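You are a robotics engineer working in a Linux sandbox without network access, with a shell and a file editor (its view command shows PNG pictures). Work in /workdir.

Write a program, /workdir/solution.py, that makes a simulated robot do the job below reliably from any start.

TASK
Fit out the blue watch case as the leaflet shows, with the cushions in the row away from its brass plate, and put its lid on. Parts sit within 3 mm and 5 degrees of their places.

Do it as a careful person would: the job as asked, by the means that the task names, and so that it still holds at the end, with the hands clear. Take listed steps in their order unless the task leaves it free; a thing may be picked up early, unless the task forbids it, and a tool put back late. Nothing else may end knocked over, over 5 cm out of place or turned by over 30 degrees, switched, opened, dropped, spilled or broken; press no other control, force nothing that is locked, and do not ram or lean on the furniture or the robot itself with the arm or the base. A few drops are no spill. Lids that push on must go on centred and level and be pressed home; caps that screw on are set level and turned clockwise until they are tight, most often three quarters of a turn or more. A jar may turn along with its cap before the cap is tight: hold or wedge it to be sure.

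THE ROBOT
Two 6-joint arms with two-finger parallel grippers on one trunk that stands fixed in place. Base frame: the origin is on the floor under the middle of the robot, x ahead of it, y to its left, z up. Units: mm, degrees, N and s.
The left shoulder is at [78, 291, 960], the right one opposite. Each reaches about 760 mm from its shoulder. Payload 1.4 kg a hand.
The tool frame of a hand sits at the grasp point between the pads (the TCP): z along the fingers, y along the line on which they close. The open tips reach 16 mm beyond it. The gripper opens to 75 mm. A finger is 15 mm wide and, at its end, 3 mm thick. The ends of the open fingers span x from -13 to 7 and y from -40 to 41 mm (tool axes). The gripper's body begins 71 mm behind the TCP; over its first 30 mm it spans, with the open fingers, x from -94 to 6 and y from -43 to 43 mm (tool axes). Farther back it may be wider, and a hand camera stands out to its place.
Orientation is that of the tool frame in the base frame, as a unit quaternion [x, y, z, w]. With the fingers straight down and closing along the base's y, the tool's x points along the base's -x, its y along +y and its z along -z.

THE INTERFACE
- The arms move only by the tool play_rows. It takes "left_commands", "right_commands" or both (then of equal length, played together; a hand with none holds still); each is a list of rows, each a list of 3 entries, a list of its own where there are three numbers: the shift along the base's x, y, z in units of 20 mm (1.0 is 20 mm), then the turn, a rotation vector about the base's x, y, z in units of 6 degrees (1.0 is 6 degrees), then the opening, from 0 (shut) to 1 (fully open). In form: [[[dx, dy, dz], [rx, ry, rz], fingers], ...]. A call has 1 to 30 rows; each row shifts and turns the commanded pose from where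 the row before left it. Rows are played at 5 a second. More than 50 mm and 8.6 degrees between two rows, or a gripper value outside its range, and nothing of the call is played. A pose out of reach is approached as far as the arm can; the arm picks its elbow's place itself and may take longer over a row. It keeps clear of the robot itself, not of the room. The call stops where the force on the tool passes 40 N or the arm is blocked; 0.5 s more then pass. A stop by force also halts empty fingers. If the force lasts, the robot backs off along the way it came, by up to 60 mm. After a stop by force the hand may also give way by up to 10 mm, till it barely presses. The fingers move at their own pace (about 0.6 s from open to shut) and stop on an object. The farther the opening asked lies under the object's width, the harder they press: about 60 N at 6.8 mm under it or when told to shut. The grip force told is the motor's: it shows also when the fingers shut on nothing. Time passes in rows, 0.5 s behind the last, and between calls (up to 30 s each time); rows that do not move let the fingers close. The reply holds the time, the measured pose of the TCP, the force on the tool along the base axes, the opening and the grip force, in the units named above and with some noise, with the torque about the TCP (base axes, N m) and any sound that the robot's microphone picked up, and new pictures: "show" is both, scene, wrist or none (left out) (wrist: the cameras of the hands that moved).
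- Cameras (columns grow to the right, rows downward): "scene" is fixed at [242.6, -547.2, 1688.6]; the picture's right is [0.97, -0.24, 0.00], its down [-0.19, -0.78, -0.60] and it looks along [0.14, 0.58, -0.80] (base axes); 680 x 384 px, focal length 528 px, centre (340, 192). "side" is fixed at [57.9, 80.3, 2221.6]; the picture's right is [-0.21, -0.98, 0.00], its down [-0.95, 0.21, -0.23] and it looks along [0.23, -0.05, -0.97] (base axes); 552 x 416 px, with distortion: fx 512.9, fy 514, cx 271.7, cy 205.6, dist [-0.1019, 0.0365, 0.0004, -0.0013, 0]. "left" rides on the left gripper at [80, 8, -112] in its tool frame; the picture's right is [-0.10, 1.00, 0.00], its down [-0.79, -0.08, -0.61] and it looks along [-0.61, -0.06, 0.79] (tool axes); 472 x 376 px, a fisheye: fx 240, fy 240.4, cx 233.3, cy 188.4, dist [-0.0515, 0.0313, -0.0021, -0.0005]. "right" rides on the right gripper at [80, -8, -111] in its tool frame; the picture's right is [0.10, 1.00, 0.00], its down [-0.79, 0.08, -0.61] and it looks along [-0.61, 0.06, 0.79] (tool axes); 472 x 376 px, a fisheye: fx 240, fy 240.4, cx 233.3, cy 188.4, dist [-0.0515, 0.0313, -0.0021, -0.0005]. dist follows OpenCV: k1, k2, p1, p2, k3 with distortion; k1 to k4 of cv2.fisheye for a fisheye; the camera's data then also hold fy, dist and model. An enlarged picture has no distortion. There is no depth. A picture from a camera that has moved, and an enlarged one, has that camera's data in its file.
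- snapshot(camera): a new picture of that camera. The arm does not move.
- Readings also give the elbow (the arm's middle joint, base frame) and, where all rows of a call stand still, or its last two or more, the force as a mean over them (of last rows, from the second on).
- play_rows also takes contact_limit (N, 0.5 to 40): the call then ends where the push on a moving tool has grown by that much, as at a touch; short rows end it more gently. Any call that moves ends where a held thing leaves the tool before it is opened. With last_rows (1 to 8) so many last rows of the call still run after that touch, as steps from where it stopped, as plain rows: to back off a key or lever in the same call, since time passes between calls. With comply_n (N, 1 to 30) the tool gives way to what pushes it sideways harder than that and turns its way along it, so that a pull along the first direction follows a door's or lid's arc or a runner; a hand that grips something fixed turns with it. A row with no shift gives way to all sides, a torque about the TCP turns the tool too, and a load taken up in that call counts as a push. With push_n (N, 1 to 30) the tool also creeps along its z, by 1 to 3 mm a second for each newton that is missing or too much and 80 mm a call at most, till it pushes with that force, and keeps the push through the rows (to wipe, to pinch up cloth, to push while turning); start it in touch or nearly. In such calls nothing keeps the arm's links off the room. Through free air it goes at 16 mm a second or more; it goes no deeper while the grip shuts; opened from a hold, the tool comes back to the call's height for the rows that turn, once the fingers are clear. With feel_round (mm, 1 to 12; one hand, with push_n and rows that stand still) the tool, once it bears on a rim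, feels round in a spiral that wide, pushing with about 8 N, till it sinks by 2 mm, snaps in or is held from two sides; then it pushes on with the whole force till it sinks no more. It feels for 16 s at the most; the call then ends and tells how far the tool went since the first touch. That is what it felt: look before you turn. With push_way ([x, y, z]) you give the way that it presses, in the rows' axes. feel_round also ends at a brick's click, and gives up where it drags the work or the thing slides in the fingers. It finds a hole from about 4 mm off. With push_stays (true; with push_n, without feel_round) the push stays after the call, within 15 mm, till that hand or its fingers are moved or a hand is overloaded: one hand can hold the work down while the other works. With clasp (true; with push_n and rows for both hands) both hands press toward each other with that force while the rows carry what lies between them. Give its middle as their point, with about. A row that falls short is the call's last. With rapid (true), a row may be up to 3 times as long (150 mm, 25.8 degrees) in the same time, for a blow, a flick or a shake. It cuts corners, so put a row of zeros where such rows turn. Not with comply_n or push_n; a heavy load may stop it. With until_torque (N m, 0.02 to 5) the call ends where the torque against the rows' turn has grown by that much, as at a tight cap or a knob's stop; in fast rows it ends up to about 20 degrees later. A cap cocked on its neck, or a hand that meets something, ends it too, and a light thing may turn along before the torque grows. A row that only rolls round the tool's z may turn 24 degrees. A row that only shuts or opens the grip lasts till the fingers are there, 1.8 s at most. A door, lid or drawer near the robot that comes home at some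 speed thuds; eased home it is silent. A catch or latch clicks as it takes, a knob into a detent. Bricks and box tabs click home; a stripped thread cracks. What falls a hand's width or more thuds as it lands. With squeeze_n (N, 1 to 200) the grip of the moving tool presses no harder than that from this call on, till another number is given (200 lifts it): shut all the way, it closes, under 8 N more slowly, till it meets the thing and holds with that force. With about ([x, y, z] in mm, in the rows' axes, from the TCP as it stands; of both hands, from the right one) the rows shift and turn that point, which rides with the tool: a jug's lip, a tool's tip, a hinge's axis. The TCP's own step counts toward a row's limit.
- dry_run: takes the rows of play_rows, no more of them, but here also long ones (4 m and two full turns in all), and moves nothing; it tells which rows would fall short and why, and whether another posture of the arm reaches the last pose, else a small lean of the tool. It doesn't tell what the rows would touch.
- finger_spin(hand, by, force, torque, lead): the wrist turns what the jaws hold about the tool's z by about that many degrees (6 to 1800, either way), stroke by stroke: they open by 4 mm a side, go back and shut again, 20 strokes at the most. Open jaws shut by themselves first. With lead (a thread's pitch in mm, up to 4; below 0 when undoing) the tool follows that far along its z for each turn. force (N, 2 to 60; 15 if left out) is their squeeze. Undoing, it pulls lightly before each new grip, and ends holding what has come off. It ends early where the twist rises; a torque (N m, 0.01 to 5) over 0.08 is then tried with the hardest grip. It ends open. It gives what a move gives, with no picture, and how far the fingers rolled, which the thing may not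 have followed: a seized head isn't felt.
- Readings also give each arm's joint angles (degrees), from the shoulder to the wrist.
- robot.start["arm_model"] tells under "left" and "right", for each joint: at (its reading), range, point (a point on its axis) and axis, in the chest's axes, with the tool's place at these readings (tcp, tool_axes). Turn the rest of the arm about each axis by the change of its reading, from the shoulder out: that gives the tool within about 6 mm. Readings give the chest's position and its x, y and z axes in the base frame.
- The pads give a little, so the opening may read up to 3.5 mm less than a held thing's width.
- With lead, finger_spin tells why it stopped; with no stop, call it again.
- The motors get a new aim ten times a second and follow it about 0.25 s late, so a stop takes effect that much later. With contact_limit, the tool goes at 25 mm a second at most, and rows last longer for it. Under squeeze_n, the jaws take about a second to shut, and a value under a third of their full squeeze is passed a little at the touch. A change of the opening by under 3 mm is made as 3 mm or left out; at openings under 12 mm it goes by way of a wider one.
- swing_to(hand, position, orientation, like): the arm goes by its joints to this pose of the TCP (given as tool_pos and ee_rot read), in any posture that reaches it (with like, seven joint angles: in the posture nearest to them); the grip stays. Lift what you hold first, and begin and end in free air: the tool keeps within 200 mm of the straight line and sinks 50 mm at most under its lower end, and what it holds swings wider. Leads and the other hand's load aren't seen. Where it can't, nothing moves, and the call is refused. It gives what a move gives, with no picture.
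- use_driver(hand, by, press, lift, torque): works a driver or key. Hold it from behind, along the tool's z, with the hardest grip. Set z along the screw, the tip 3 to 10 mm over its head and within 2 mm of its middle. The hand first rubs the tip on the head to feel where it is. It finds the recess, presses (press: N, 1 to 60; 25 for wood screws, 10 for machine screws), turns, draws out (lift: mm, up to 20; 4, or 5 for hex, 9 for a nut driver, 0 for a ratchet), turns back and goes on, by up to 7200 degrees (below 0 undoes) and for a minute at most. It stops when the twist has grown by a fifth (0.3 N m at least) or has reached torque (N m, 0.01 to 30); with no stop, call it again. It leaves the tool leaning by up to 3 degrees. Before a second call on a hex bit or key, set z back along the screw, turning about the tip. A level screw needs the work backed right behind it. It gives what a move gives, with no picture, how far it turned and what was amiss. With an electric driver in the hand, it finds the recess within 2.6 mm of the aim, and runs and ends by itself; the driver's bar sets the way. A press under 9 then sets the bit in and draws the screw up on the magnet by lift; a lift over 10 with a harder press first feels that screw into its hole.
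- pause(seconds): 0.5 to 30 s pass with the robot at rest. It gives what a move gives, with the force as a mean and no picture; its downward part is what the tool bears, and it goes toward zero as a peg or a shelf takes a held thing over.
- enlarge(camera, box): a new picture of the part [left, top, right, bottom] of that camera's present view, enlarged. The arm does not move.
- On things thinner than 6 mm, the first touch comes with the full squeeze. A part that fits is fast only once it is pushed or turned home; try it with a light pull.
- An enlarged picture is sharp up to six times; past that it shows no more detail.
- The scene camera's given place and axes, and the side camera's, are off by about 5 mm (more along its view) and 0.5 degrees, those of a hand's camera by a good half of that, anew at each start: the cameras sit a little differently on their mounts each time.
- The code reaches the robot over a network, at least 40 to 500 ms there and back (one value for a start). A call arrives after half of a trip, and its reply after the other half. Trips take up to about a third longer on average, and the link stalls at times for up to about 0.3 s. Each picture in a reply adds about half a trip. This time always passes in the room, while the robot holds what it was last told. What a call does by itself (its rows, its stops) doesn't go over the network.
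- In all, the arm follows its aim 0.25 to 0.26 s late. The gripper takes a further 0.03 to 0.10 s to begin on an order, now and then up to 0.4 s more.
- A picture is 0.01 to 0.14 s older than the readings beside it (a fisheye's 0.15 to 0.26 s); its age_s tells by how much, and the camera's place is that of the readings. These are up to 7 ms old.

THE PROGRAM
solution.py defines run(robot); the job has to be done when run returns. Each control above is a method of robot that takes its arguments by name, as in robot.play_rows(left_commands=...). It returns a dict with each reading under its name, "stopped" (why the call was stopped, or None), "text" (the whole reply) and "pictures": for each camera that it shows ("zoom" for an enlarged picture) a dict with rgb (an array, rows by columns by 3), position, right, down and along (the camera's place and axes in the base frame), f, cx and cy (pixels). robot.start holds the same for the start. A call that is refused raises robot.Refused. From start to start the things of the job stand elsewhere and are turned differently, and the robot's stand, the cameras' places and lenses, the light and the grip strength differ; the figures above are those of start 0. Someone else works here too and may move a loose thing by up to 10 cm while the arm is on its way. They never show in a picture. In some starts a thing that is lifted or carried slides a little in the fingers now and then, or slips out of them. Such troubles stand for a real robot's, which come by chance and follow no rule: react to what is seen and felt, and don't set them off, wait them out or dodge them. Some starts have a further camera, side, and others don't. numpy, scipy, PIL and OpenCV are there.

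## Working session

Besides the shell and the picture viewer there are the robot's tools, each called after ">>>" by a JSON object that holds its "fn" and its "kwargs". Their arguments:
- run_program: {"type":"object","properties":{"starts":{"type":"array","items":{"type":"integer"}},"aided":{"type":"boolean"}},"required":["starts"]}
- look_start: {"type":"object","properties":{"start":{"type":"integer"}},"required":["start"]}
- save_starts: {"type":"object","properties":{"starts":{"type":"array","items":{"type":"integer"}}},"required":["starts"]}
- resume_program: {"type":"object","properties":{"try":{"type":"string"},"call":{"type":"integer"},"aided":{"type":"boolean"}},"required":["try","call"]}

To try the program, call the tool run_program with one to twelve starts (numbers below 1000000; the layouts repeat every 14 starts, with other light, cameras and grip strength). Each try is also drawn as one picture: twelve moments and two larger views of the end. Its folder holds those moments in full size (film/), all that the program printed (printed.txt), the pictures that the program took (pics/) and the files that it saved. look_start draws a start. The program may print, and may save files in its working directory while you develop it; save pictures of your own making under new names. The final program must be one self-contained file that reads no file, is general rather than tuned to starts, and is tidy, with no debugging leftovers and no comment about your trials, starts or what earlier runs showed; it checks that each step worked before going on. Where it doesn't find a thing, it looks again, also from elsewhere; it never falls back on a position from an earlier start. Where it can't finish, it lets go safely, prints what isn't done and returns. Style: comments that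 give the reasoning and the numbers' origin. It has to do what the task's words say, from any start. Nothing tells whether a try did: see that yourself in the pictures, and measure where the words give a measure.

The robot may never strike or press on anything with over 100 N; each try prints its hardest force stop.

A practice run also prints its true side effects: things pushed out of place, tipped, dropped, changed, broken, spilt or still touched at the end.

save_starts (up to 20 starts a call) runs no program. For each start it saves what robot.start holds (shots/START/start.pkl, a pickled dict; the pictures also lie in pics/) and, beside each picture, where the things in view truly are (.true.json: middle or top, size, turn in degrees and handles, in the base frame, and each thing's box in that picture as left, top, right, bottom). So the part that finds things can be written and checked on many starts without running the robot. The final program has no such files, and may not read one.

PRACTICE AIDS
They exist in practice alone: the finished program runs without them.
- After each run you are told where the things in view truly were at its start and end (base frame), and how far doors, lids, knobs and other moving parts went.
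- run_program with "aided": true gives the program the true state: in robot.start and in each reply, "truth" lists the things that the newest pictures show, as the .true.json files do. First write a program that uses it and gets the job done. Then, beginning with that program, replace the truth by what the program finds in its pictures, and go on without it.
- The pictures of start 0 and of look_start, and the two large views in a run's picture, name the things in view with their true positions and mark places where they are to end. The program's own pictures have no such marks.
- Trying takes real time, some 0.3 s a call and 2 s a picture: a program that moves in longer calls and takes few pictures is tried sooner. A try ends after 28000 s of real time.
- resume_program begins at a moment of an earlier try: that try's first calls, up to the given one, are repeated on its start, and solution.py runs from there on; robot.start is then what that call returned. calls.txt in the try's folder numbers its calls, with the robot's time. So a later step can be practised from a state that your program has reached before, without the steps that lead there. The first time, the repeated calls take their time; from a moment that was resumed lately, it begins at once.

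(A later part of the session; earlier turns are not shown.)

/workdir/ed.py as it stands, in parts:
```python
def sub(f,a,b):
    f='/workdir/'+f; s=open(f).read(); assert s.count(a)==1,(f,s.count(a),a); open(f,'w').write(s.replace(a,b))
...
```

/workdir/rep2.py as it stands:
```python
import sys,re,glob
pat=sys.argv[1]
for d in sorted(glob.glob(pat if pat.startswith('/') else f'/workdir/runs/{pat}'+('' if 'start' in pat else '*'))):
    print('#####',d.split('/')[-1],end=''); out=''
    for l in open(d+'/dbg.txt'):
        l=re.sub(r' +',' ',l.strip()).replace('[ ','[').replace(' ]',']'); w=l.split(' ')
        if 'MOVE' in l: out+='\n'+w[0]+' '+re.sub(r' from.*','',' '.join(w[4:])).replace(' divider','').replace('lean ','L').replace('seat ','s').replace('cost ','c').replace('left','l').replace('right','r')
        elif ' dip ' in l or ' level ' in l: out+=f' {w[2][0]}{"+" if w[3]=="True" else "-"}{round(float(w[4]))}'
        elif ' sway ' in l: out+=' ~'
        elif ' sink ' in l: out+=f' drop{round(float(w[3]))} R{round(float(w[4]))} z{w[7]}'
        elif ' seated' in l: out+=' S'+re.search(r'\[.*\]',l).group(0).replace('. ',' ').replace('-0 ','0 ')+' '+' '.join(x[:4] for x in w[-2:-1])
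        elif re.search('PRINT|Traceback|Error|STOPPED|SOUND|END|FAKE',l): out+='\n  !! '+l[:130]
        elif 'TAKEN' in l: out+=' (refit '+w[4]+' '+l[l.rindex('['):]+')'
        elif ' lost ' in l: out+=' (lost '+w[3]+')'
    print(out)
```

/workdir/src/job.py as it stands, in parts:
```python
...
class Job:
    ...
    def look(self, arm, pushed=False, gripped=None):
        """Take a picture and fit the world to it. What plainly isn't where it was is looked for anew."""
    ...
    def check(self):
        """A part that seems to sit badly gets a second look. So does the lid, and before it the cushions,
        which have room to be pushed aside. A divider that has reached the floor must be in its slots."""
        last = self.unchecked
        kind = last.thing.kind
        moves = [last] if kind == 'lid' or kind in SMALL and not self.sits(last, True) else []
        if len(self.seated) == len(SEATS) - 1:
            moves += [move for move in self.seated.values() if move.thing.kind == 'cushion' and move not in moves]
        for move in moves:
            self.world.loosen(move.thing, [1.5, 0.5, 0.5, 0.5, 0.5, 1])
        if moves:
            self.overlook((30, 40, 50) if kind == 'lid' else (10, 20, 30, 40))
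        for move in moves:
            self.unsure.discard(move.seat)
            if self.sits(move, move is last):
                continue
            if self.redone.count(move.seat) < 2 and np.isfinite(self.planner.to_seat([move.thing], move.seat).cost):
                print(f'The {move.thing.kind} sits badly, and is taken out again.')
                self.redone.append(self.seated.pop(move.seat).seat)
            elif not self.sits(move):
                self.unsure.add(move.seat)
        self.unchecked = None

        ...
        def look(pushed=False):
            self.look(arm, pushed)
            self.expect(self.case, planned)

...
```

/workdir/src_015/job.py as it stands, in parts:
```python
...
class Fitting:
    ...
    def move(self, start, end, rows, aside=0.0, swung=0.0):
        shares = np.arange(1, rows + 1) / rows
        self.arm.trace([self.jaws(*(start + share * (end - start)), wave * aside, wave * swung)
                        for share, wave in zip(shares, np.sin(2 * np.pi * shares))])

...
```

View /workdir/runs/020_start7/film.png

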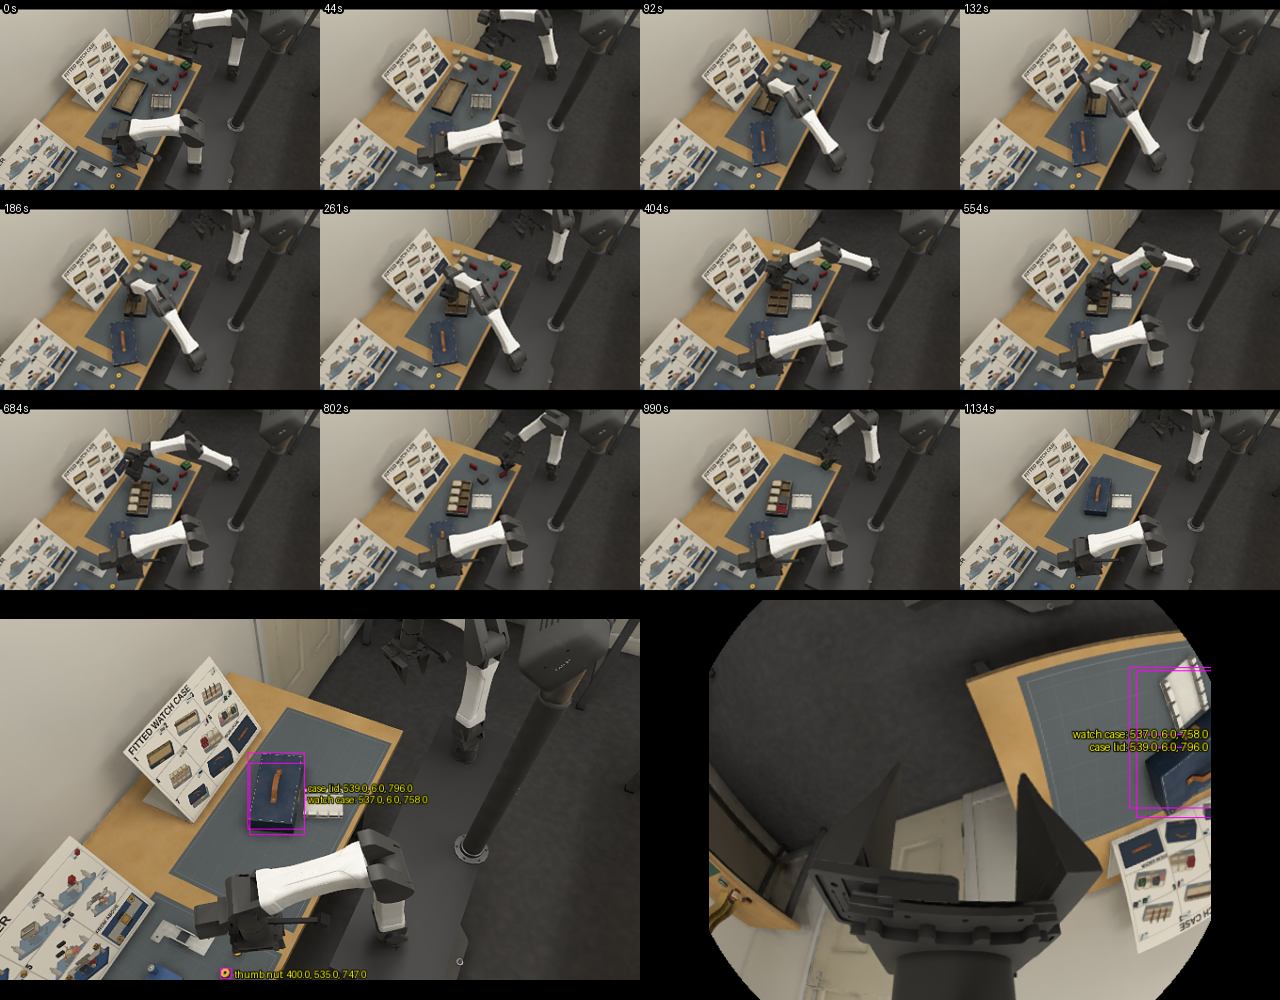

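```bash
cd /workdir; cp -r src src_020; cat ed.py; PYTHONPATH=/workdir python3 - <<'E'
from ed import *
sub('job', """        \"\"\"A part that seems to sit badly gets a second look. So does the lid, and before it the cushions,
        which have room to be pushed aside. A divider that has reached the floor must be in its slots.\"\"\"""",
"""        \"\"\"A part that seems to sit badly gets a second look. So does the lid, and before it all that was in doubt
        and the cushions, which have room to be pushed aside. A divider that has reached the floor is in its slots.\"\"\"""")
sub('job', """            moves += [move for move in self.seated.values() if move.thing.kind == 'cushion' and move not in moves]""",
"""            moves += [move for seat, move in self.seated.items()
                      if (move.thing.kind == 'cushion' or seat in self.unsure) and move not in moves]""")
E
python3 build.py dev; cat src/world.py src/find.py
```

```text
def sub(f,a,b):
    f='/workdir/'+f; s=open(f).read(); assert s.count(a)==1,(f,s.count(a),a); open(f,'w').write(s.replace(a,b))
def between(f,a,b,new):
    f='/workdir/'+f; s=open(f).read(); assert s.count(a)==1,(f,s.count(a),a); i=s.index(a); j=s.index(b,i+1); open(f,'w').write(s[:i]+new+s[j:])
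1881 lines
from vis import *
from kin import *
# ------------------------------------------------------------------------------------------------
# The world: one Kalman filter holds where every thing is and how each hand's readings err
# ------------------------------------------------------------------------------------------------


class Node:
    """Something with a pose on its parent. Its unknowns are a twist along the parent's axes."""

    def __init__(self, kind, local=None, parent=None, unknowns=6):
        self.kind, self.shape = kind, SHAPES.get(kind)
        self.local, self.parent = local, parent
        self.unknowns, self.slot = unknowns, slice(0, 0)
        self.sightings, self.last_seen = 0, None

    @property
    def T(self):
        return self.local if self.parent is None else self.parent.T @ self.local

    def line(self):
        """Itself and everything that it rides on."""
        return [self] + (self.parent.line() if self.parent else [])

    def basis(self):
        """The twist along the base's axes that each unknown causes."""
        return np.kron(np.eye(2), self.parent.T[:3, :3]) if self.parent else np.eye(6)

    def correct(self, change):
        self.local = nudged(self.local, change)


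class Hand(Node):
    """Where a hand truly is: its reading plus an error that is learnt from its camera's pictures."""

    # Spreads of the error's parts, from the robot's description: a rest that changes from posture to
    # posture, the six joints' zeros, sag in four joints, the camera's mount, the arm's foot.
    REST = np.array([1.2] * 3 + [0.4] * 3)
    SPREADS = np.r_[REST, 0.5, 1, 1, 2, 2, 2, 1, 1, 2, 2, [3] * 3, [1] * 3, [3] * 3]

    def __init__(self, side, read, camera):
        super().__init__(side, read, unknowns=len(self.SPREADS))
        self.mount, self.error = inv(read) @ camera, np.zeros(self.unknowns)
        self.jaws = Node('jaws', np.eye(4), self)
        self.fingers = [Node(kind, np.eye(4), self.jaws, 0) for kind in ('finger -', 'finger +')]
        self.palm = Node('palm', np.eye(4), self.jaws, 0)
        self.set_reading(read)

    def effects(self, read):
        """For readings: the twist of the tool that each unknown causes."""
        points, axes = (np.stack(np.broadcast_arrays(*each), -2) for each in posture(self.kind, read)[:2])
        joints = np.concatenate([np.cross(axes, read[..., None, :3, 3] - points) * np.pi / 180, axes], -1)
        load = dot(np.cross(apply(read, np.array([[-44, 0, -110]])) - points, -UP), axes) / 300     # the hand's weight
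        mount = np.swapaxes(np.kron(np.eye(2), read[..., :3, :3]), -1, -2)
        shifts = np.broadcast_to(np.eye(6), mount.shape)
        parts = [shifts, joints, (joints * load[..., None])[..., 1:5, :], mount, shifts[..., :3, :]]
        return np.swapaxes(np.concatenate(parts, -2), -1, -2)

    def set_reading(self, read):
        self.read, self.effect = read, self.effects(read)
        self.correct(0)

    def set_gap(self, gap):
        self.gap = gap
        for finger, side in zip(self.fingers, both(1)):
            finger.local = pose([0, side * gap / 2, 0])

    def basis(self):
        return self.effect

    def correct(self, change):
        self.error = self.error + change
        self.local = nudged(self.read, self.effect @ self.error)

    def reading_for(self, jaws, rounds=3):
        """What the arm has to read for its jaws to be at those poses."""
        read = wanted = jaws @ inv(self.jaws.local)
        for _ in range(rounds):
            read = nudged(wanted, -self.effects(read) @ self.error)
        return read

    def spare(self, jaws):
        """The reach that is left at those poses of the jaws. Only near cases are worked out exactly."""
        spare = posture(self.kind, jaws)[2]
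        near = (spare > -20) & (spare < 60)
        if near.any():
            spare[near] = posture(self.kind, self.reading_for(jaws[near], 1))[2]
        return spare


class World:
    def __init__(self, hands, things):
        self.hands, self.things = hands, things
        self.nodes = hands + [hand.jaws for hand in hands] + things
        ends = np.cumsum([node.unknowns for node in self.nodes])
        for node, end in zip(self.nodes, ends):
            node.slot = slice(end - node.unknowns, end)
        self.cover = np.eye(ends[-1]) * 1e-4
        for hand in hands:
            self.loosen(hand, Hand.SPREADS)
            self.loosen(hand.jaws, [3] * 3 + [0.3] * 3)     # the camera sits this far off its given place
        self.rng = np.random.default_rng(0)

    def known(self):
        return [thing for thing in self.things if all(node.local is not None for node in thing.line())]

    def family(self, node):
        """The node and the things that ride on it."""
        return [thing for thing in self.known() if node in thing.line()]

    def bodies(self, hand):
        return self.known() + hand.fingers + [hand.palm]

    def loosen(self, node, spreads):
        """Make a node less sure: by one spread for each unknown, or along each of some twists."""
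        twists = np.diag(spreads) if np.ndim(spreads) == 1 else spreads
        self.cover[node.slot, node.slot] += twists.T @ twists

    def set(self, thing, T, parent, spreads):
        """Put a thing at a pose, on a new parent, and forget what was known of it."""
        thing.parent, thing.local = parent, T if parent is None else inv(parent.T) @ T
        self.cover[thing.slot] = self.cover[:, thing.slot] = 0
        self.loosen(thing, np.maximum(spreads, 0.01))

    @staticmethod
    def forget(thing):
        thing.last_seen, thing.parent, thing.local, thing.sightings = thing.T, None, None, 0

    def tie(self, thing, picture):
        """A thing that was placed by a picture shares that hand's error, sliding on the table along its ray."""
        hand, at = picture.hand, thing.T[:3, 3]
        ray, effect = at - picture.camera[:3, 3], hand.basis()
        shift = effect[:3] + np.cross(effect[3:].T, at - hand.T[:3, 3]).T * np.pi / 180
        twist = np.vstack([shift - np.outer(ray / ray[2], shift[2]), np.outer(UP, effect[5])])
        link = np.eye(len(self.cover))
        link[thing.slot, hand.slot] = twist
        self.cover = link @ self.cover @ link.T

    def moved(self, hand, read):
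        """A new reading. The rest of the hand's error is a new one after some 150 mm of travel."""
        way = twist_to(hand.read, read)
        kept = np.exp(-(norm(way[:3]) + 3 * norm(way[3:])) / 150)
        rest = slice(hand.slot.start, hand.slot.start + 6)
        self.cover[rest] *= kept
        self.cover[:, rest] *= kept
        self.cover[rest, rest] += np.diag((1 - kept ** 2) * Hand.REST ** 2)
        hand.error = hand.error * np.r_[[kept] * 6, np.ones(hand.unknowns - 6)]
        hand.set_reading(read)

    def save(self):
        return self.cover.copy(), [dict(vars(node)) for node in self.nodes]

    def restore(self, saved):
        self.cover = saved[0].copy()
        for node, state in zip(self.nodes, saved[1]):
            vars(node).update(state)

    def jacobian(self, lines, bodies):
        """Pixels across each line for every unknown: what carries the body, less what carries the camera."""
        J = np.zeros((len(lines.X), len(self.cover)))
        for node in self.nodes:
            sign = np.array([node in body.line() for body in bodies])[lines.owner] - 1.0 * (node is lines.picture.hand)
            if sign.any():
                J[:, node.slot] = sign[:, None] * lines.jacobian(node.T) @ node.basis()
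        return J

    def fit(self, picture, matched):
        """Bring the edges of these bodies onto the picture; the filter shares out the corrections."""
        bodies, root = self.bodies(picture.hand), np.linalg.cholesky(self.cover)
        total, information, narrowing = np.zeros(len(root)), np.eye(len(root)), 1.0
        for stage in range(4):
            lines = Lines(picture, bodies, matched)
            if len(lines.X) < 8:
                break
            J = self.jacobian(lines, bodies) @ root
            width = narrowing * np.percentile(norm(J), 80)
            if stage < 2 and width > 1.0:
                # Too unsure to take the nearest steps: search the six ways in which it is most unsure.
                lines.scan(min(3 * width, 50))
                ways = np.linalg.svd(J, full_matrices=False)[2][:6].T * narrowing
                step = ways @ lines.search(J @ ways, self.rng)
                narrowing = 0.25
            else:
                lines.scan(4)
                step, information = self.refine(lines, bodies, J, -total)
                narrowing = 0.0
            total += step
            for node in self.nodes:
                if node.local is not None:
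                    node.correct((root @ step)[node.slot])
            if narrowing == 0 and abs(J @ step).max() < 0.7:
                break
        self.cover = root @ np.linalg.solve(information, root.T)

    @staticmethod
    def refine(lines, bodies, J, prior):
        """Robust least squares. A body that mostly misses its steps is not there, and gets no say."""
        step = np.zeros(len(prior))
        trust = np.array([0.2 if body.unknowns == 0 else 1.0 for body in bodies])   # the fingers' shape is rough
        for spread in (2.0, 1.5, 1.2, 1.2):
            place, score = lines.nearest(J @ step, spread)
            weight = score * lines.clean / (1 + ((place - J @ step) / (0.5 * spread)) ** 2)
            held, offered = (np.bincount(lines.owner, w, len(bodies)) for w in (weight, lines.clean))
            # Errors along one body's edges are alike, so more than 80 points tell no more.
            say = trust * np.clip(held / (offered + 1e-9) / 0.3, 0, 1) ** 2 / (1 + held / 80)
            weight *= say[lines.owner] / 0.5 ** 2       # a step is placed to half a pixel
            information = J.T @ (J * weight[:, None]) + np.eye(len(prior))
            step = np.linalg.solve(information, J.T @ (weight * place) + prior)
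        return step, information

    def match(self, picture, matched):
        """The share of these bodies' visible edge points that lie on fitting steps, and their number."""
        lines = Lines(picture, self.bodies(picture.hand), matched)
        if len(lines.X) < 8:
            return 0.0, 0.0
        lines.scan(2)
        place, score = lines.nearest(np.zeros(len(lines.X)), 1.2)
        return np.average((score > 0.25) & (abs(place) < 1.2), weights=lines.clean), lines.clean.sum()
from world import *
# ------------------------------------------------------------------------------------------------
# Finding a thing whose place is unknown: colour proposes places, the edges decide
# ------------------------------------------------------------------------------------------------

CELL = 3.0      # mm, of the plan view
PLAN = np.stack(np.meshgrid(np.arange(150, 960, CELL), np.arange(-560, 720, CELL), indexing='ij'), 2)
SYMMETRY = {'pad': 90, 'coffer': 90, 'holder': 360}     # the others look alike after half a turn
SMALL = ('cushion', 'roll', 'pad', 'coffer')
FOUND, SURE = 0.65, 0.8     # shares of fitting edges; a wrong pose mostly gives under 0.5


def on_plan(picture, image, height):
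    """An image laid out on the level plane at that height above the table."""
    uv, inside = picture.pixels(np.dstack([PLAN, np.full(PLAN.shape[:2], TABLE_Z + height)]))
    return sample(image, uv), inside


class Colours:
    """A picture's colours, balanced on the cutting mat, and which of its pixels show the hand."""

    def __init__(self, picture):
        self.picture, hand = picture, picture.hand
        uv = np.stack(np.meshgrid(*map(np.arange, picture.size // 2)), 2) * 2.0
        owner = cast(picture.camera[:3, 3], picture.rays(uv.reshape(-1, 2)), hand.fingers + [hand.palm])[1]
        self.free = cv2.resize((owner < 0).reshape(uv.shape[:2]).astype(np.float32), tuple(picture.size))
        smooth = cv2.GaussianBlur(picture.rgb, (0, 0), 0.7)
        seen, inside = on_plan(picture, np.dstack([smooth, self.free]), 0)
        table = seen[inside & (seen[..., 3] > 0.5) & (PLAN[..., 0] > 280) & (PLAN[..., 0] < 700), :3]
        mat = np.array(COLOURS['mat'], float)
        for _ in range(8):      # the commonest colour near the mat's
            weight = np.exp(-0.5 * norm((features(table) - features(mat)) / [0.25, 0.12, 0.06]) ** 2)
            mat = (weight @ table + mat) / (weight.sum() + 1)
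        self.features = features(smooth * (COLOURS['mat'] / mat))
        ground = sum(np.exp(-0.5 * norm((self.features - features(COLOURS[paint])) / spread) ** 2)
                     for paint, spread in (('mat', [0.3, 0.06, 0.04]), ('wood', [0.3, 0.12, 0.08])))
        seen, inside = on_plan(picture, np.dstack([ground, self.free]), 0)
        self.ground = (inside & (seen > [0.4, 0.5]).all(2)).astype(np.float32)

    def likeness(self, paint, seen=None):
        """From 0 to 1: could the pixels show that paint, in shade or light, in glare or blurred with the mat?"""
        seen = self.features if seen is None else seen
        top = np.array(COLOURS[PAINTS[paint]], float)
        misses = [norm((seen - look) / np.r_[0.25, [0.07 + 0.2 * norm(look[1:])] * 2])
                  for look in features([0.46 * top, 0.7 * top, top, top + 50, 0.6 * top + 35])]
        return np.exp(-0.5 * np.min(misses, 0) ** 2).astype(np.float32)

    def shown(self, family):
        """The share of these things that lies in the picture and is not behind the hand."""
        spread = np.array(corners(*[(0.1, 0.3, 0.5, 0.7, 0.9)] * 3))
        points = [apply(thing.T, thing.shape.low + spread * (thing.shape.high - thing.shape.low)) for thing in family]
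        uv, inside = self.picture.pixels(np.array(points))
        return np.mean(sample(self.free, uv) * inside)

    def agreement(self, world, family):
        """How well the pixels that these things should cover have their colours."""
        picture, bodies = self.picture, world.bodies(self.picture.hand)
        uv = picture.pixels(np.vstack([apply(thing.T, thing.shape.points) for thing in family]))[0]
        uv = world.rng.uniform(*np.clip([uv.min(0), uv.max(0)], 0, picture.size - 1), (500, 2))
        _, owner, paint, _ = cast(picture.camera[:3, 3], picture.rays(uv), bodies)
        own = np.isin(owner, [bodies.index(thing) for thing in family])
        seen = sample(self.features, uv[None])[0]
        return sum(self.likeness(p, seen[own & (paint == p)]).sum() for p in set(paint[own])) / (own.sum() + 1)

    def plate_side(self, world, case):
        """A vector toward the side of the case that shows the brass plate, or away from a side that is plain blue."""
        eye, found = self.picture.camera[:3, 3], np.zeros(3)
        for side in both(1):
            points = apply(case.T, corners((-14, 0, 14), (side * 67.5,), (13, 16, 19)))
            rays, outward = unit(points - eye), side * case.T[:3, 1]
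            uv, inside = self.picture.pixels(points)
            shown = inside & (rays @ outward < -0.25)
            shown &= cast(eye, rays, world.bodies(self.picture.hand))[0] > norm(points - eye) - 2
            brass, blue = (self.likeness(PAINTS.index(paint), sample(self.features, uv[None])[0]) for paint in ('brass', 'blue'))
            found += outward * np.mean(shown * (brass - blue / 2))
        return found


def proposals(colours, family, turns):
    """Likely places (x, y, yaw) of a family that now stands at the origin, by its colours from above."""
    points = np.vstack([apply(thing.T, thing.shape.points) for thing in family])
    half = int(norm(points[:, :2]).max() / CELL) + 6
    grid = np.stack(np.meshgrid(*[np.arange(-3 * half - 1, 3 * half + 2) * CELL / 3] * 2, indexing='ij'), 2)
    eye = UP * 20000
    spots = np.dstack([grid, np.full(grid.shape[:2], TABLE_Z + 20)]).reshape(-1, 3)
    paints = cast(eye, unit(spots - eye), family)[2].reshape(grid.shape[:2])
    window = maximum_filter(paints > 0, 29)
    contrast, filled = np.zeros((2, len(turns)) + PLAN.shape[:2], np.float32)

    def matched(plan, kernel, yaw):
        turned = cv2.warpAffine(kernel, cv2.getRotationMatrix2D((3 * half + 1,) * 2, yaw, 1), kernel.shape)
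        coarse = cv2.resize(turned, (2 * half + 1,) * 2, interpolation=cv2.INTER_AREA) * 9
        return cv2.filter2D(plan, -1, coarse, borderType=cv2.BORDER_CONSTANT)

    for paint in np.unique(paints[paints > 0]):
        # A painted solid is seen with its sides, so it is looked for somewhat under its top.
        highest = max((apply(thing.T, solid.points)[:, 2] for thing in family for solid in thing.shape.solids
                       if solid.paint == paint), key=np.max)
        plan, inside = on_plan(colours.picture, np.dstack([colours.likeness(paint), colours.free]),
                               0.7 * highest.max() + 0.3 * highest.min() - TABLE_Z)
        plan = np.where(inside & (plan[..., 1] > 0.5), plan[..., 0], 0.2)     # what is hidden may be either
        painted = paints == paint
        around = window & ~maximum_filter(painted, 9)
        for k, yaw in enumerate(turns):
            filled[k] += matched(plan, painted / np.count_nonzero(paints), yaw)
            if PAINTS[paint] != 'grey':     # which is too like the mat to stand out
                contrast[k] += matched(plan, painted / painted.sum() - around / around.sum(), yaw)
    score = contrast * filled ** 2
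    best = score.max(0) * (cv2.blur(colours.ground, (2 * half + 15,) * 2) > 0.15)      # on the table only
    best *= norm(PLAN - colours.picture.camera[:2, 3]) < 480        # farther off, a cushion is under 20 pixels wide
    peaks = np.argwhere((best == maximum_filter(best, 11)) & (best > max(0.02, 0.15 * best.max())))
    return [(*PLAN[i, j], turns[score[:, i, j].argmax()]) for i, j in sorted(peaks, key=lambda at: -best[tuple(at)])]


def level(shift, turn):
    """Spreads for a thing that rests on something level."""
    return np.array([shift, shift, 0.1, 0.1, 0.1, turn])


def find(world, colours, thing):
    """Look for a thing all over the picture, and enter it if it is there."""
    picture, period = colours.picture, SYMMETRY.get(thing.kind, 180)
    before = world.save()
    others = [other.T[:2, 3] for other in world.known() if other.kind == thing.kind]

    def vacant(place):
        return all(norm(place[:2] - other) > 20 for other in others)

    # Of the turns that look alike, those nearest to the last one seen are tried: the case's two ends differ.
    first = 0 if thing.last_seen is None else yaw_of(thing.last_seen) - period / 2
    thing.local = pose(UP * TABLE_Z)
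    family, small = world.family(thing), thing.kind in SMALL
    places = list(filter(vacant, proposals(colours, family, first + np.arange(0, period, 10))))
    best, state = FOUND, before
    for x, y, yaw in places[:8]:
        # The colours tell little about a small thing's turn, or which way round the holder stands.
        for turn in range(0, period, 45 if small else 180):
            world.restore(before)
            world.set(thing, pose([x, y, TABLE_Z], yaw=yaw + turn), None, level(5, 12) if small else level(7, 4))
            world.tie(thing, picture)
            if colours.shown(family) < 0.7:
                continue
            world.fit(picture, family)
            share, count = world.match(picture, family)
            if (share > best and count > (15 if small else 50) and vacant(thing.T[:, 3])
                    and colours.agreement(world, family) > 0.35):
                best, state = share, world.save()
        if best > (FOUND if small else SURE):      # a big thing can half fit when it is laid across itself
            break
    world.restore(state)
    return state is not beforeTraceback (most recent call last):
  File "<stdin>", line 2, in <module>
  File "/workdir/ed.py", line 2, in sub
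    f='/workdir/'+f; s=open(f).read(); assert s.count(a)==1,(f,s.count(a),a); open(f,'w').write(s.replace(a,b))
                       ~~~~^^^
FileNotFoundError: [Errno 2] No such file or directory: '/workdir/job'
```

>>> {"fn": "run_program", "kwargs": {"starts": [15,17,20,22]}}

```text
start 15: the program ran to its end; ended at 1348 s after 821 calls; force stops 0; side effects: none; picture: runs/021_start15/film.png
truly, at the start (base frame, mm): watch case middle [555.0, 133.0, 758.0], turned -96.0 degrees; long divider middle [406.0, 95.0, 762.0], turned -91.0 degrees; short divider middle [374.0, 95.0, 762.0], turned -91.0 degrees; short divider middle [343.0, 96.0, 762.0], turned -91.0 degrees; short divider middle [311.0, 96.0, 762.0], turned -91.0 degrees; watch cushion middle [348.0, -244.0, 761.0], turned 7.0 degrees; watch cushion middle [531.0, -88.0, 761.0], turned -9.0 degrees; watch cushion middle [523.0, -169.0, 761.0], turned 166.0 degrees; watch cushion middle [724.0, -149.0, 761.0], turned -91.0 degrees; ring roll middle [665.0, -83.0, 760.0], turned -83.0 degrees; ring roll middle [411.0, -256.0, 760.0], turned 12.0 degrees; ring roll middle [410.0, -141.0, 760.0], turned -6.0 degrees; cufflink pad middle [602.0, -174.0, 760.0], turned 0.0 degrees; stud coffer middle [351.0, -103.0, 761.0], turned -103.0 degrees; case lid middle [535.0, 413.0, 767.0], turned 86.0 degrees; divider holder middle [358.0, 95.0, 749.0], turned -91.0 degrees
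truly, at the end (base frame, mm): watch case middle [504.0, 148.0, 758.0], turned -92.0 degrees; long divider middle [505.0, 148.0, 760.0], turned -92.0 degrees; short divider middle [505.0, 148.0, 760.0], turned -2.0 degrees; short divider middle [503.0, 88.0, 760.0], turned -2.0 degrees; watch cushion middle [536.0, 177.0, 767.0], turned -92.0 degrees; watch cushion middle [534.0, 117.0, 767.0], turned -92.0 degrees; watch cushion middle [539.0, 238.0, 767.0], turned -92.0 degrees; watch cushion middle [531.0, 57.0, 767.0], turned -92.0 degrees; ring roll middle [479.0, 240.0, 766.0], turned -92.0 degrees; ring roll middle [478.0, 221.0, 766.0], turned -92.0 degrees; ring roll middle [479.0, 258.0, 766.0], turned 88.0 degrees; cufflink pad middle [477.0, 180.0, 766.0], turned 177.0 degrees; stud coffer middle [472.0, 60.0, 767.0], turned -2.0 degrees; case lid middle [506.0, 147.0, 796.0], turned -92.0 degrees; thumb nut middle [400.0, 575.0, 747.0], turned -90.0 degrees; thumb nut middle [400.0, 635.0, 747.0], turned -90.0 degrees
Setback: the cushion has been moved.
The case is fitted out and its lid is on.

start 17: the program ran to its end; ended at 1767 s after 1100 calls; force stops 0; side effects: none; picture: runs/021_start17/film.png
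truly, at the start (base frame, mm): watch case middle [564.0, 156.0, 758.0], turned -101.0 degrees; long divider middle [417.0, 134.0, 762.0], turned -97.0 degrees; short divider middle [385.0, 137.0, 762.0], turned -97.0 degrees; short divider middle [353.0, 141.0, 762.0], turned -97.0 degrees; short divider middle [322.0, 145.0, 762.0], turned -97.0 degrees; watch cushion middle [681.0, -65.0, 761.0], turned -58.0 degrees; watch cushion middle [361.0, -175.0, 761.0], turned 18.0 degrees; watch cushion middle [449.0, -136.0, 761.0], turned 130.0 degrees; watch cushion middle [705.0, -177.0, 761.0], turned -159.0 degrees; ring roll middle [579.0, -209.0, 760.0], turned -114.0 degrees; ring roll middle [577.0, -36.0, 760.0], turned -129.0 degrees; ring roll middle [604.0, -140.0, 760.0], turned 112.0 degrees; cufflink pad middle [345.0, 275.0, 760.0], turned -30.0 degrees; stud coffer middle [403.0, -50.0, 761.0], turned 72.0 degrees; case lid middle [470.0, 421.0, 767.0], turned -8.0 degrees; divider holder middle [369.0, 139.0, 749.0], turned -97.0 degrees
truly, at the end (base frame, mm): watch case middle [518.0, 147.0, 758.0], turned -100.0 degrees; long divider middle [519.0, 146.0, 760.0], turned -100.0 degrees; short divider middle [518.0, 146.0, 760.0], turned -10.0 degrees; short divider middle [529.0, 206.0, 760.0], turned -10.0 degrees; short divider middle [508.0, 88.0, 760.0], turned -10.0 degrees; watch cushion middle [532.0, 51.0, 767.0], turned -102.0 degrees; watch cushion middle [564.0, 227.0, 767.0], turned -99.0 degrees; watch cushion middle [553.0, 171.0, 767.0], turned -100.0 degrees; watch cushion middle [542.0, 110.0, 767.0], turned -101.0 degrees; ring roll middle [502.0, 221.0, 766.0], turned 80.0 degrees; ring roll middle [508.0, 257.0, 766.0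], turned -100.0 degrees; ring roll middle [505.0, 239.0, 766.0], turned 80.0 degrees; cufflink pad middle [494.0, 181.0, 766.0], turned 170.0 degrees; stud coffer middle [474.0, 64.0, 767.0], turned 80.0 degrees; case lid middle [463.0, 364.0, 789.0], turned -25.0 degrees; thumb nut middle [400.0, 625.0, 747.0], turned -90.0 degrees
Setback: stopped in row 12 (left hand): the held thing left the tool; the commanded pose is now the measured one.
The cushion has slipped out of the hand.
Setback: stopped in row 8 (left hand): the held thing left the tool; the commanded pose is now the measured one.
The lid has slipped out of the hand.
Setback: not found: lid.
Setback: not found: lid.
Setback: not found: lid.
Setback: not found: lid.
Setback: not found: lid.
Setback: not found: lid.
Setback: not found: lid.
Setback: not found: lid.

start 20: the program ran to its end; ended at 1356 s after 824 calls; force stops 0; side effects: none; picture: runs/021_start20/film.png
truly, at the start (base frame, mm): watch case middle [547.0, 129.0, 758.0], turned -84.0 degrees; long divider middle [436.0, 110.0, 762.0], turned -90.0 degrees; short divider middle [404.0, 110.0, 762.0], turned -90.0 degrees; short divider middle [372.0, 110.0, 762.0], turned -90.0 degrees; short divider middle [340.0, 110.0, 762.0], turned -90.0 degrees; watch cushion middle [610.0, -63.0, 761.0], turned 179.0 degrees; watch cushion middle [519.0, -120.0, 761.0], turned -51.0 degrees; watch cushion middle [629.0, -135.0, 761.0], turned 71.0 degrees; watch cushion middle [607.0, -227.0, 761.0], turned -78.0 degrees; ring roll middle [401.0, -19.0, 760.0], turned -5.0 degrees; ring roll middle [454.0, -226.0, 760.0], turned -94.0 degrees; ring roll middle [344.0, -166.0, 760.0], turned -100.0 degrees;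 cufflink pad middle [338.0, -240.0, 760.0], turned 177.0 degrees; stud coffer middle [428.0, -108.0, 761.0], turned 5.0 degrees; case lid middle [461.0, 379.0, 767.0], turned -13.0 degrees; divider holder middle [388.0, 110.0, 749.0], turned -90.0 degrees
truly, at the end (base frame, mm): watch case middle [549.0, 128.0, 758.0], turned -85.0 degrees; long divider middle [550.0, 128.0, 760.0], turned -85.0 degrees; short divider middle [544.0, 188.0, 760.0], turned 5.0 degrees; short divider middle [549.0, 128.0, 760.0], turned 5.0 degrees; short divider middle [555.0, 69.0, 760.0], turned 5.0 degrees; watch cushion middle [582.0, 102.0, 767.0], turned -86.0 degrees; watch cushion middle [571.0, 221.0, 767.0], turned -85.0 degrees; watch cushion middle [587.0, 42.0, 767.0], turned 95.0 degrees; watch cushion middle [576.0, 160.0, 767.0], turned -85.0 degrees; ring roll middle [510.0, 234.0, 766.0], turned 95.0 degrees; ring roll middle [512.0, 216.0, 766.0], turned -85.0 degrees; ring roll middle [513.0, 197.0, 766.0], turned -85.0 degrees; cufflink pad middle [516.0, 156.0, 766.0], turned -175.0 degrees; stud coffer middle [528.0, 37.0, 767.0], turned 95.0 degrees; case lid middle [550.0, 127.0, 796.0], turned -85.0 degrees; thumb nut middle [400.0, 575.0, 747.0], turned -90.0 degrees
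The case is fitted out and its lid is on.

start 22: the program ran to its end; ended at 1410 s after 871 calls; force stops 0; side effects: none; picture: runs/021_start22/film.png
truly, at the start (base frame, mm): watch case middle [609.0, 54.0, 758.0], turned -80.0 degrees; long divider middle [457.0, 58.0, 762.0], turned -92.0 degrees; short divider middle [425.0, 59.0, 762.0], turned -92.0 degrees; short divider middle [393.0, 60.0, 762.0], turned -92.0 degrees; short divider middle [361.0, 61.0, 762.0], turned -92.0 degrees; watch cushion middle [473.0, -309.0, 761.0], turned 87.0 degrees; watch cushion middle [550.0, -177.0, 761.0], turned 27.0 degrees; watch cushion middle [556.0, -326.0, 761.0], turned -91.0 degrees; watch cushion middle [711.0, -294.0, 761.0], turned 75.0 degrees; ring roll middle [483.0, -158.0, 760.0], turned -4.0 degrees; ring roll middle [390.0, -89.0, 760.0], turned 46.0 degrees; ring roll middle [720.0, -192.0, 760.0], turned 58.0 degrees; cufflink pad middle [385.0, -288.0, 760.0], turned 64.0 degrees; stud coffer middle [408.0, -202.0, 761.0], turned -92.0 degrees; case lid middle [531.0, 355.0, 767.0], turned 131.0 degrees; thumb nut middle [450.0, 525.0, 747.0], turned -90.0 degrees
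truly, at the end (base frame, mm): watch case middle [554.0, 65.0, 758.0], turned -85.0 degrees; long divider middle [555.0, 65.0, 760.0], turned -85.0 degrees; short divider middle [550.0, 126.0, 760.0], turned 5.0 degrees; short divider middle [555.0, 65.0, 760.0], turned 5.0 degrees; short divider middle [559.0, 6.0, 760.0], turned 5.0 degrees; watch cushion middle [577.0, 158.0, 767.0], turned 95.0 degrees; watch cushion middle [587.0, 36.0, 767.0], turned 94.0 degrees; watch cushion middle [582.0, 98.0, 767.0], turned -85.0 degrees; watch cushion middle [591.0, -22.0, 767.0], turned 95.0 degrees; ring roll middle [519.0, 134.0, 766.0], turned 95.0 degrees; ring roll middle [516.0, 172.0, 766.0], turned 95.0 degrees; ring roll middle [518.0, 154.0, 766.0], turned 95.0 degrees; cufflink pad middle [523.0, 93.0, 766.0], turned -175.0 degrees; stud coffer middle [533.0, -26.0, 767.0], turned -175.0 degrees; case lid middle [555.0, 65.0, 796.0], turned 95.0 degrees; thumb nut middle [450.0, 525.0, 747.0], turned -90.0 degrees
The cushion sits badly, and is taken out again.
The case is fitted out and its lid is on.
```

```bash
cd /workdir; python3 rep2.py 021 2>&1 | cut -c1-200 | grep -v "sNone c[0-9.-]*$" | head -130
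```

```text
##### 021_start15 (lost coffer)
46 long l L10 s0 c0.05 d+24 l+24 drop0 R6 z-0.3
92 short l L20 s1 c0.5 d+23 l+24 drop0 R4 z-0.1
138 short l L28 s2 c0.53 ~ d+24 l+23 drop0 R5 z-0.2
185 short l L28 s3 c0.53 ~ d+23 l+23 drop0 R5 z-0.7
251 cushion l L10 s4 c0.69 d+27 l+27 drop5 R0 z3.8 S[-0.2 -1 0.4 0.9 -0.4 0.8] 0.86
306 cushion l L20 s5 c0.76 d+28 l+28 drop3 R0 z3.4 S[0.2 -0.8 0.2 2 0.3 -0.1] 0.93
364 cushion l L20 s6 c0.63 d+26 l+26 drop7 R0 z6. S[-0.2 -1.1 -0.2 1.7 0 0.2] 0.87
440 cushion l L20 s7 c1.19 (lost cushion)
  !! 444 743.2 PRINT Setback: the cushion has been moved.
448 cushion l L20 s7 c1.24 d+27 l+25 drop6 R0 z5.8 S[0 -0.9 0.1 1.7 0 -0.] 0.86
482 roll l L35 s8 c3.39 d+28 l+28 drop11 R2 z11.6 S[-0.3 -0.2 0 0.2 0.7 -0.3] 0.92
559 roll l L28 s9 c1.53 d+28 l+25 drop12 R1 z13.1 S[0.5 -0.1 0.1 -0.1 0.3 -0.4] 0.86
636 roll l L10 s10 c2.01 d+27 l+27 drop16 R1 z17.2 S[-0.5 0.2 0.2 0.1 -0.3 0.4] 1.0
685 pad l L10 s11 c1.63 d+28 l+28 drop13 R1 z16.7 S[-0.4 -0.1 1.4 0.2 -0.4 -0.5] 0.86
728 coffer l L20 s12 c1.76 d+28 l+28 drop14 R1 z17.8 S[-0.5 -0.3 1.4 -0.3 -0.2 -0.3] 0.78 S[-0.9 -0.3 -0.8 1.7 0.7 0.4] 0.8 S[0.6 0.2 -0.9 2.4 0.1 0.] 0.9 S[0.1 0.2 -1 2.2 0.1 -0.] 0.92 S[0.4 0.1 -0.8
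774 lid l L20 s13 c0.13 d+29 l+30 drop0 R7 z0. S[0.2 0.1 0.3 -0.1 -0.2 0.2] 0.88
  !! 821 1348.3 PRINT The case is fitted out and its lid is on.
  !! 821 1348.3 END wall 1928
##### 021_start17 (refit case [-1.4 -7.7 -0. 0. -0. -0.]) (lost coffer)
39 long l L10 s0 c0.05 ~ d+24 l+23 drop0 R7 z0.1
86 short l L20 s1 c0.47 ~ d-34 d+22 l+23 drop0 R4 z-0.4
142 short l L20 s2 c0.39 d+24 l+24 drop0 R4 z-0.6
188 short l L28 s3 c0.53 d+22 l+24 drop0 R4 z-0.6
233 cushion l L28 s4 c1.65
  !! 243 394.8 STOPPED stopped in row 12 (left hand): the held thing left the tool; the commanded pose is now the measured one
  !! 243 394.8 PRINT Setback: stopped in row 12 (left hand): the held thing left the tool; the commanded pose is now the measured one.
  !! 245 397.0 PRINT The cushion has slipped out of the hand. (lost coffer)
251 cushion l L20 s4 c0.88 d+27 l+27 drop6 R0 z6.4 S[1.6 -0.5 0.5 1.8 0.4 0.5] 0.91
305 cushion l L20 s5 c0.63 (refit cushion [1.1 0. 4.2 0. -0.1 -0.1]) d+27 l+26 drop1 R0 z1.2 S[-0.4 -0.5 0.4 1.9 -0.1 -0.1] 0.9
343 cushion r L54 sNone c6.76 (refit cushion [1.2 2.4 -0.1 0.2 0.2 2.4]) (lost cushion)
362 cushion l L20 s6 c0.63 d+28 l+28 drop5 R0 z4.8 S[1.2 -0.8 -0.2 1.8 0.5 -1.3] 0.93
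421 cushion l L20 s7 c0.88 d+24 l+24 drop9 R0 z10.2 S[1.1 -0.7 0.3 1.9 0.3 -2.] 0.92
455 roll l L35 s8 c3.61 d+29 (refit roll [-0.2 -0. -0.5 -0. 1.2 -0.]) l+21 drop12 R2 z14.3 S[1.6 -0.3 0.1 0.1 1.6 0.9] 0.79
513 roll l L10 s9 c0.63 d+28 l+23 drop7 R1 z9.9 S[0.4 0.2 0 -0.3 0.2 -0.2] 0.96
575 roll l L10 s10 c2.26 d+28 l+23 drop21 R0 z17.1 S[1.1 0.4 0.5 0.1 0.6 -0.3] 1.0
612 pad l L10 s11 c1.51 d+28 l+25 drop12 R1 z13.2 S[-0.2 -0.2 0.3 0.2 0 -0.1] 0.97
654 coffer l L20 s12 c1.83 d+29 l+26 drop10 R1 z12.3 S[-0.7 -0.1 1 -0.1 -0.1 -0.1] 0.84 S[1.9 0.9 -1.2 2.4 0.8 0.4] 0.92 S[-0.4 0.7 -1.1 2.6 0.3 -0.] 0.87 S[1.3 0.4 -0.8 2.5 0.6 -1.4] 0.72 S[1.8 0.7 -
700 lid l L10 s13 c0.01
  !! 711 1162.5 STOPPED stopped in row 8 (left hand): the held thing left the tool; the commanded pose is now the measured one
  !! 711 1162.5 PRINT Setback: stopped in row 8 (left hand): the held thing left the tool; the commanded pose is now the measured one.
  !! 713 1164.8 PRINT The lid has slipped out of the hand.
  !! 753 1225.9 PRINT Setback: not found: lid.
  !! 794 1290.5 PRINT Setback: not found: lid.
  !! 841 1362.5 PRINT Setback: not found: lid.
  !! 884 1430.2 PRINT Setback: not found: lid.
  !! 925 1495.0 PRINT Setback: not found: lid.
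  !! 970 1564.0 PRINT Setback: not found: lid.
  !! 1013 1630.7 PRINT Setback: not found: lid.
  !! 1057 1698.8 PRINT Setback: not found: lid.
  !! 1101 1766.8 PRINT too many calls
  !! 1101 1766.8 END wall 2384
##### 021_start20 (lost case) (refit coffer [-1.9 -2.6 -0. 0. -0. 4.]) (lost coffer)
28 long l L20 s0 c0.17 ~ d+27 l+23 drop0 R4 z-0.7
74 short l L20 s1 c0.43 d+23 l+24 drop0 R4 z-0.7
119 short l L28 s2 c0.53 ~ ~ d-34 ~ d-34 ~ ~ d-34 ~ d+24 l+24 drop0 R4 z-0.4
203 short l L28 s3 c1.06 d+24 l+24 drop0 R4 z-0.4
269 cushion l L20 s4 c0.88 d+29 l+27 drop5 R0 z6. S[-0.1 -1 0.2 1.7 0 0.4] 0.9
327 cushion l L20 s5 c0.66 d+28 l+28 drop5 R0 z7.6 S[0.4 -1 -0.1 1.9 0 -0.3] 0.92
385 cushion l L28 s6 c1.4 d+28 l+27 drop5 R0 z6.5 S[-1.2 -0.6 0.1 2.1 -0.5 -0.5] 0.91
422 cushion r L42 sNone c6.55 (refit cushion [0.3 0. 0.4 0. 1.1 0.])
441 cushion l L35 s7 c3.27 d+27 l+26 drop9 R1 z9.9 S[-0.6 -0.7 -0.4 1 -0.7 -0.2] 0.8
476 roll l L20 s8 c1.01 d+27 l+28 drop9 R1 z10.1 S[-0.3 -0.3 0.3 0.1 3.4 -0.6] 0.98
534 roll l L28 s9 c2.21 d+29 l+25 drop10 R1 z12.9 S[0.4 -0.1 -0.4 0 0.2 -0.1] 0.96
617 roll l L20 s10 c2.51 d+29 l+25 drop23 R0 z19.1 S[-0.6 0.2 0.2 -0.1 -0.3 -0.] 0.93
689 pad l L20 s11 c1.88 d+27 l+27 drop14 R0 z16. S[-0.7 -0.3 -0.2 0.1 0 0.2] 0.93
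732 coffer l L28 s12 c2.53 d+28 l+29 drop15 R1 z16.5 S[-0.5 -0.7 1.1 -0.1 -0.6 0.1] 0.83 S[-0.3 0 -1.1 2 0.2 -0.] 0.86 S[0.5 0.3 -1 2.3 0.4 -0.1] 0.85 S[-1 0.8 -1 2.2 -0.3 -0.7] 0.9 S[0.1 0.2 -0.9 1.9
778 lid l L28 s13 c0.81 d+31 l+30 drop0 R5 z-0.2 S[0.2 0.3 0.3 0.1 -0.2 0.1] 0.85
  !! 824 1355.9 PRINT The case is fitted out and its lid is on.
  !! 824 1355.9 END wall 1939
##### 021_start22 (lost coffer)
48 long l L28 s0 c1.21 ~ d-27 ~ l-43 (refit pad [-2.7 0.1 -0. 0.1 0.1 -8.7]) ~ ~ d-26 ~ l-42 d+26 ~ l+23 drop0 R6 z-0.1
137 short l L28 s1 c0.53 d+23 l+23 drop0 R4 z-0.6
183 short l L28 s2 c1.05 (refit cushion [-0.6 0.4 -0. -0. 0. -8.6]) d+23 l+24 drop0 R3 z-0.4
229 short l L42 s3 c1.86 ~ ~ d-35 d+24 l+25 drop0 R4 z-0.4
308 cushion l L20 s4 c1.04 d+27 l+26 drop8 R0 z11.9 S[-0.2 -1 0.4 1.7 -0.2 0.3] 0.89
363 cushion l L28 s5 c1.4 d+29 l+27 drop5 R0 z4.2 S[0 -1 -0.1 2.2 0 -0.6] 0.83
420 cushion l L35 s6 c3.6 d+27 l+26 drop7 R0 z8. S[2 -0.7 -0.4 0.6 0.5 0.3] 0.79 S[2.6 -1 -0.5 0.7 0.2 0.2] 0.95
  !! 458 744.3 PRINT The cushion sits badly, and is taken out again.
458 cushion l L35 s6 c7.12 (refit cushion [-0.5 0. 0.3 -0. 1.9 -0.1]) d+29 l+27 drop0 R3 z-0.3 S[1.5 -0.4 -0.4 0.8 0.6 -0.2] 0.74
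519 cushion r L35 s7 c5.15 d+27 l+26 drop11 R0 z13. S[0.4 -0.8 -0.3 0.5 0.1 -0.5] 0.85
553 roll l L20 s8 c1.01 d+27 l+26 drop8 R1 z9.8 S[-0.2 -0.1 -0.1 0.1 0.1 -0.1] 0.96
616 roll l L20 s9 c0.88 d+28 l+24 drop5 R1 z6.5 S[0.5 0.5 -0.1 0 0.2 -0.1] 0.95
678 roll l L28 s10 c3.58 d+27 l+24 drop19 R1 z17.1 S[-0.9 0.3 0 -0.2 -0.4 -0.2] 0.9
734 pad l L20 s11 c1.88 d+30 l+28 drop14 R1 z16.6 S[-0.5 0.2 1.6 0.4 -0.1 0.3] 0.88
777 coffer r L42 s12 c6.51 d+29 l+26 drop16 R1 z18.2 S[-0.8 0.3 0.5 -0.2 0 0.] 0.83 S[-0.5 0 -0.8 2.3 0.5 -0.2] 0.95 S[-0.5 0.1 -0.9 1.8 0.7 -0.] 0.92 S[2.4 0.6 -1.1 1.5 0.1 -0.7] 0.99 S[1.2 -0.2 -0.8
824 lid l L35 s13 c1.75 (refit lid [0.2 0. -0.1 -0. 0. -0.]) d+32 l+30 drop0 R5 z-0. S[0.1 0.6 0.2 -0.3 -0.3 0.3] 0.71
  !! 871 1409.5 PRINT The case is fitted out and its lid is on.
  !! 871 1409.5 END wall 2030
```

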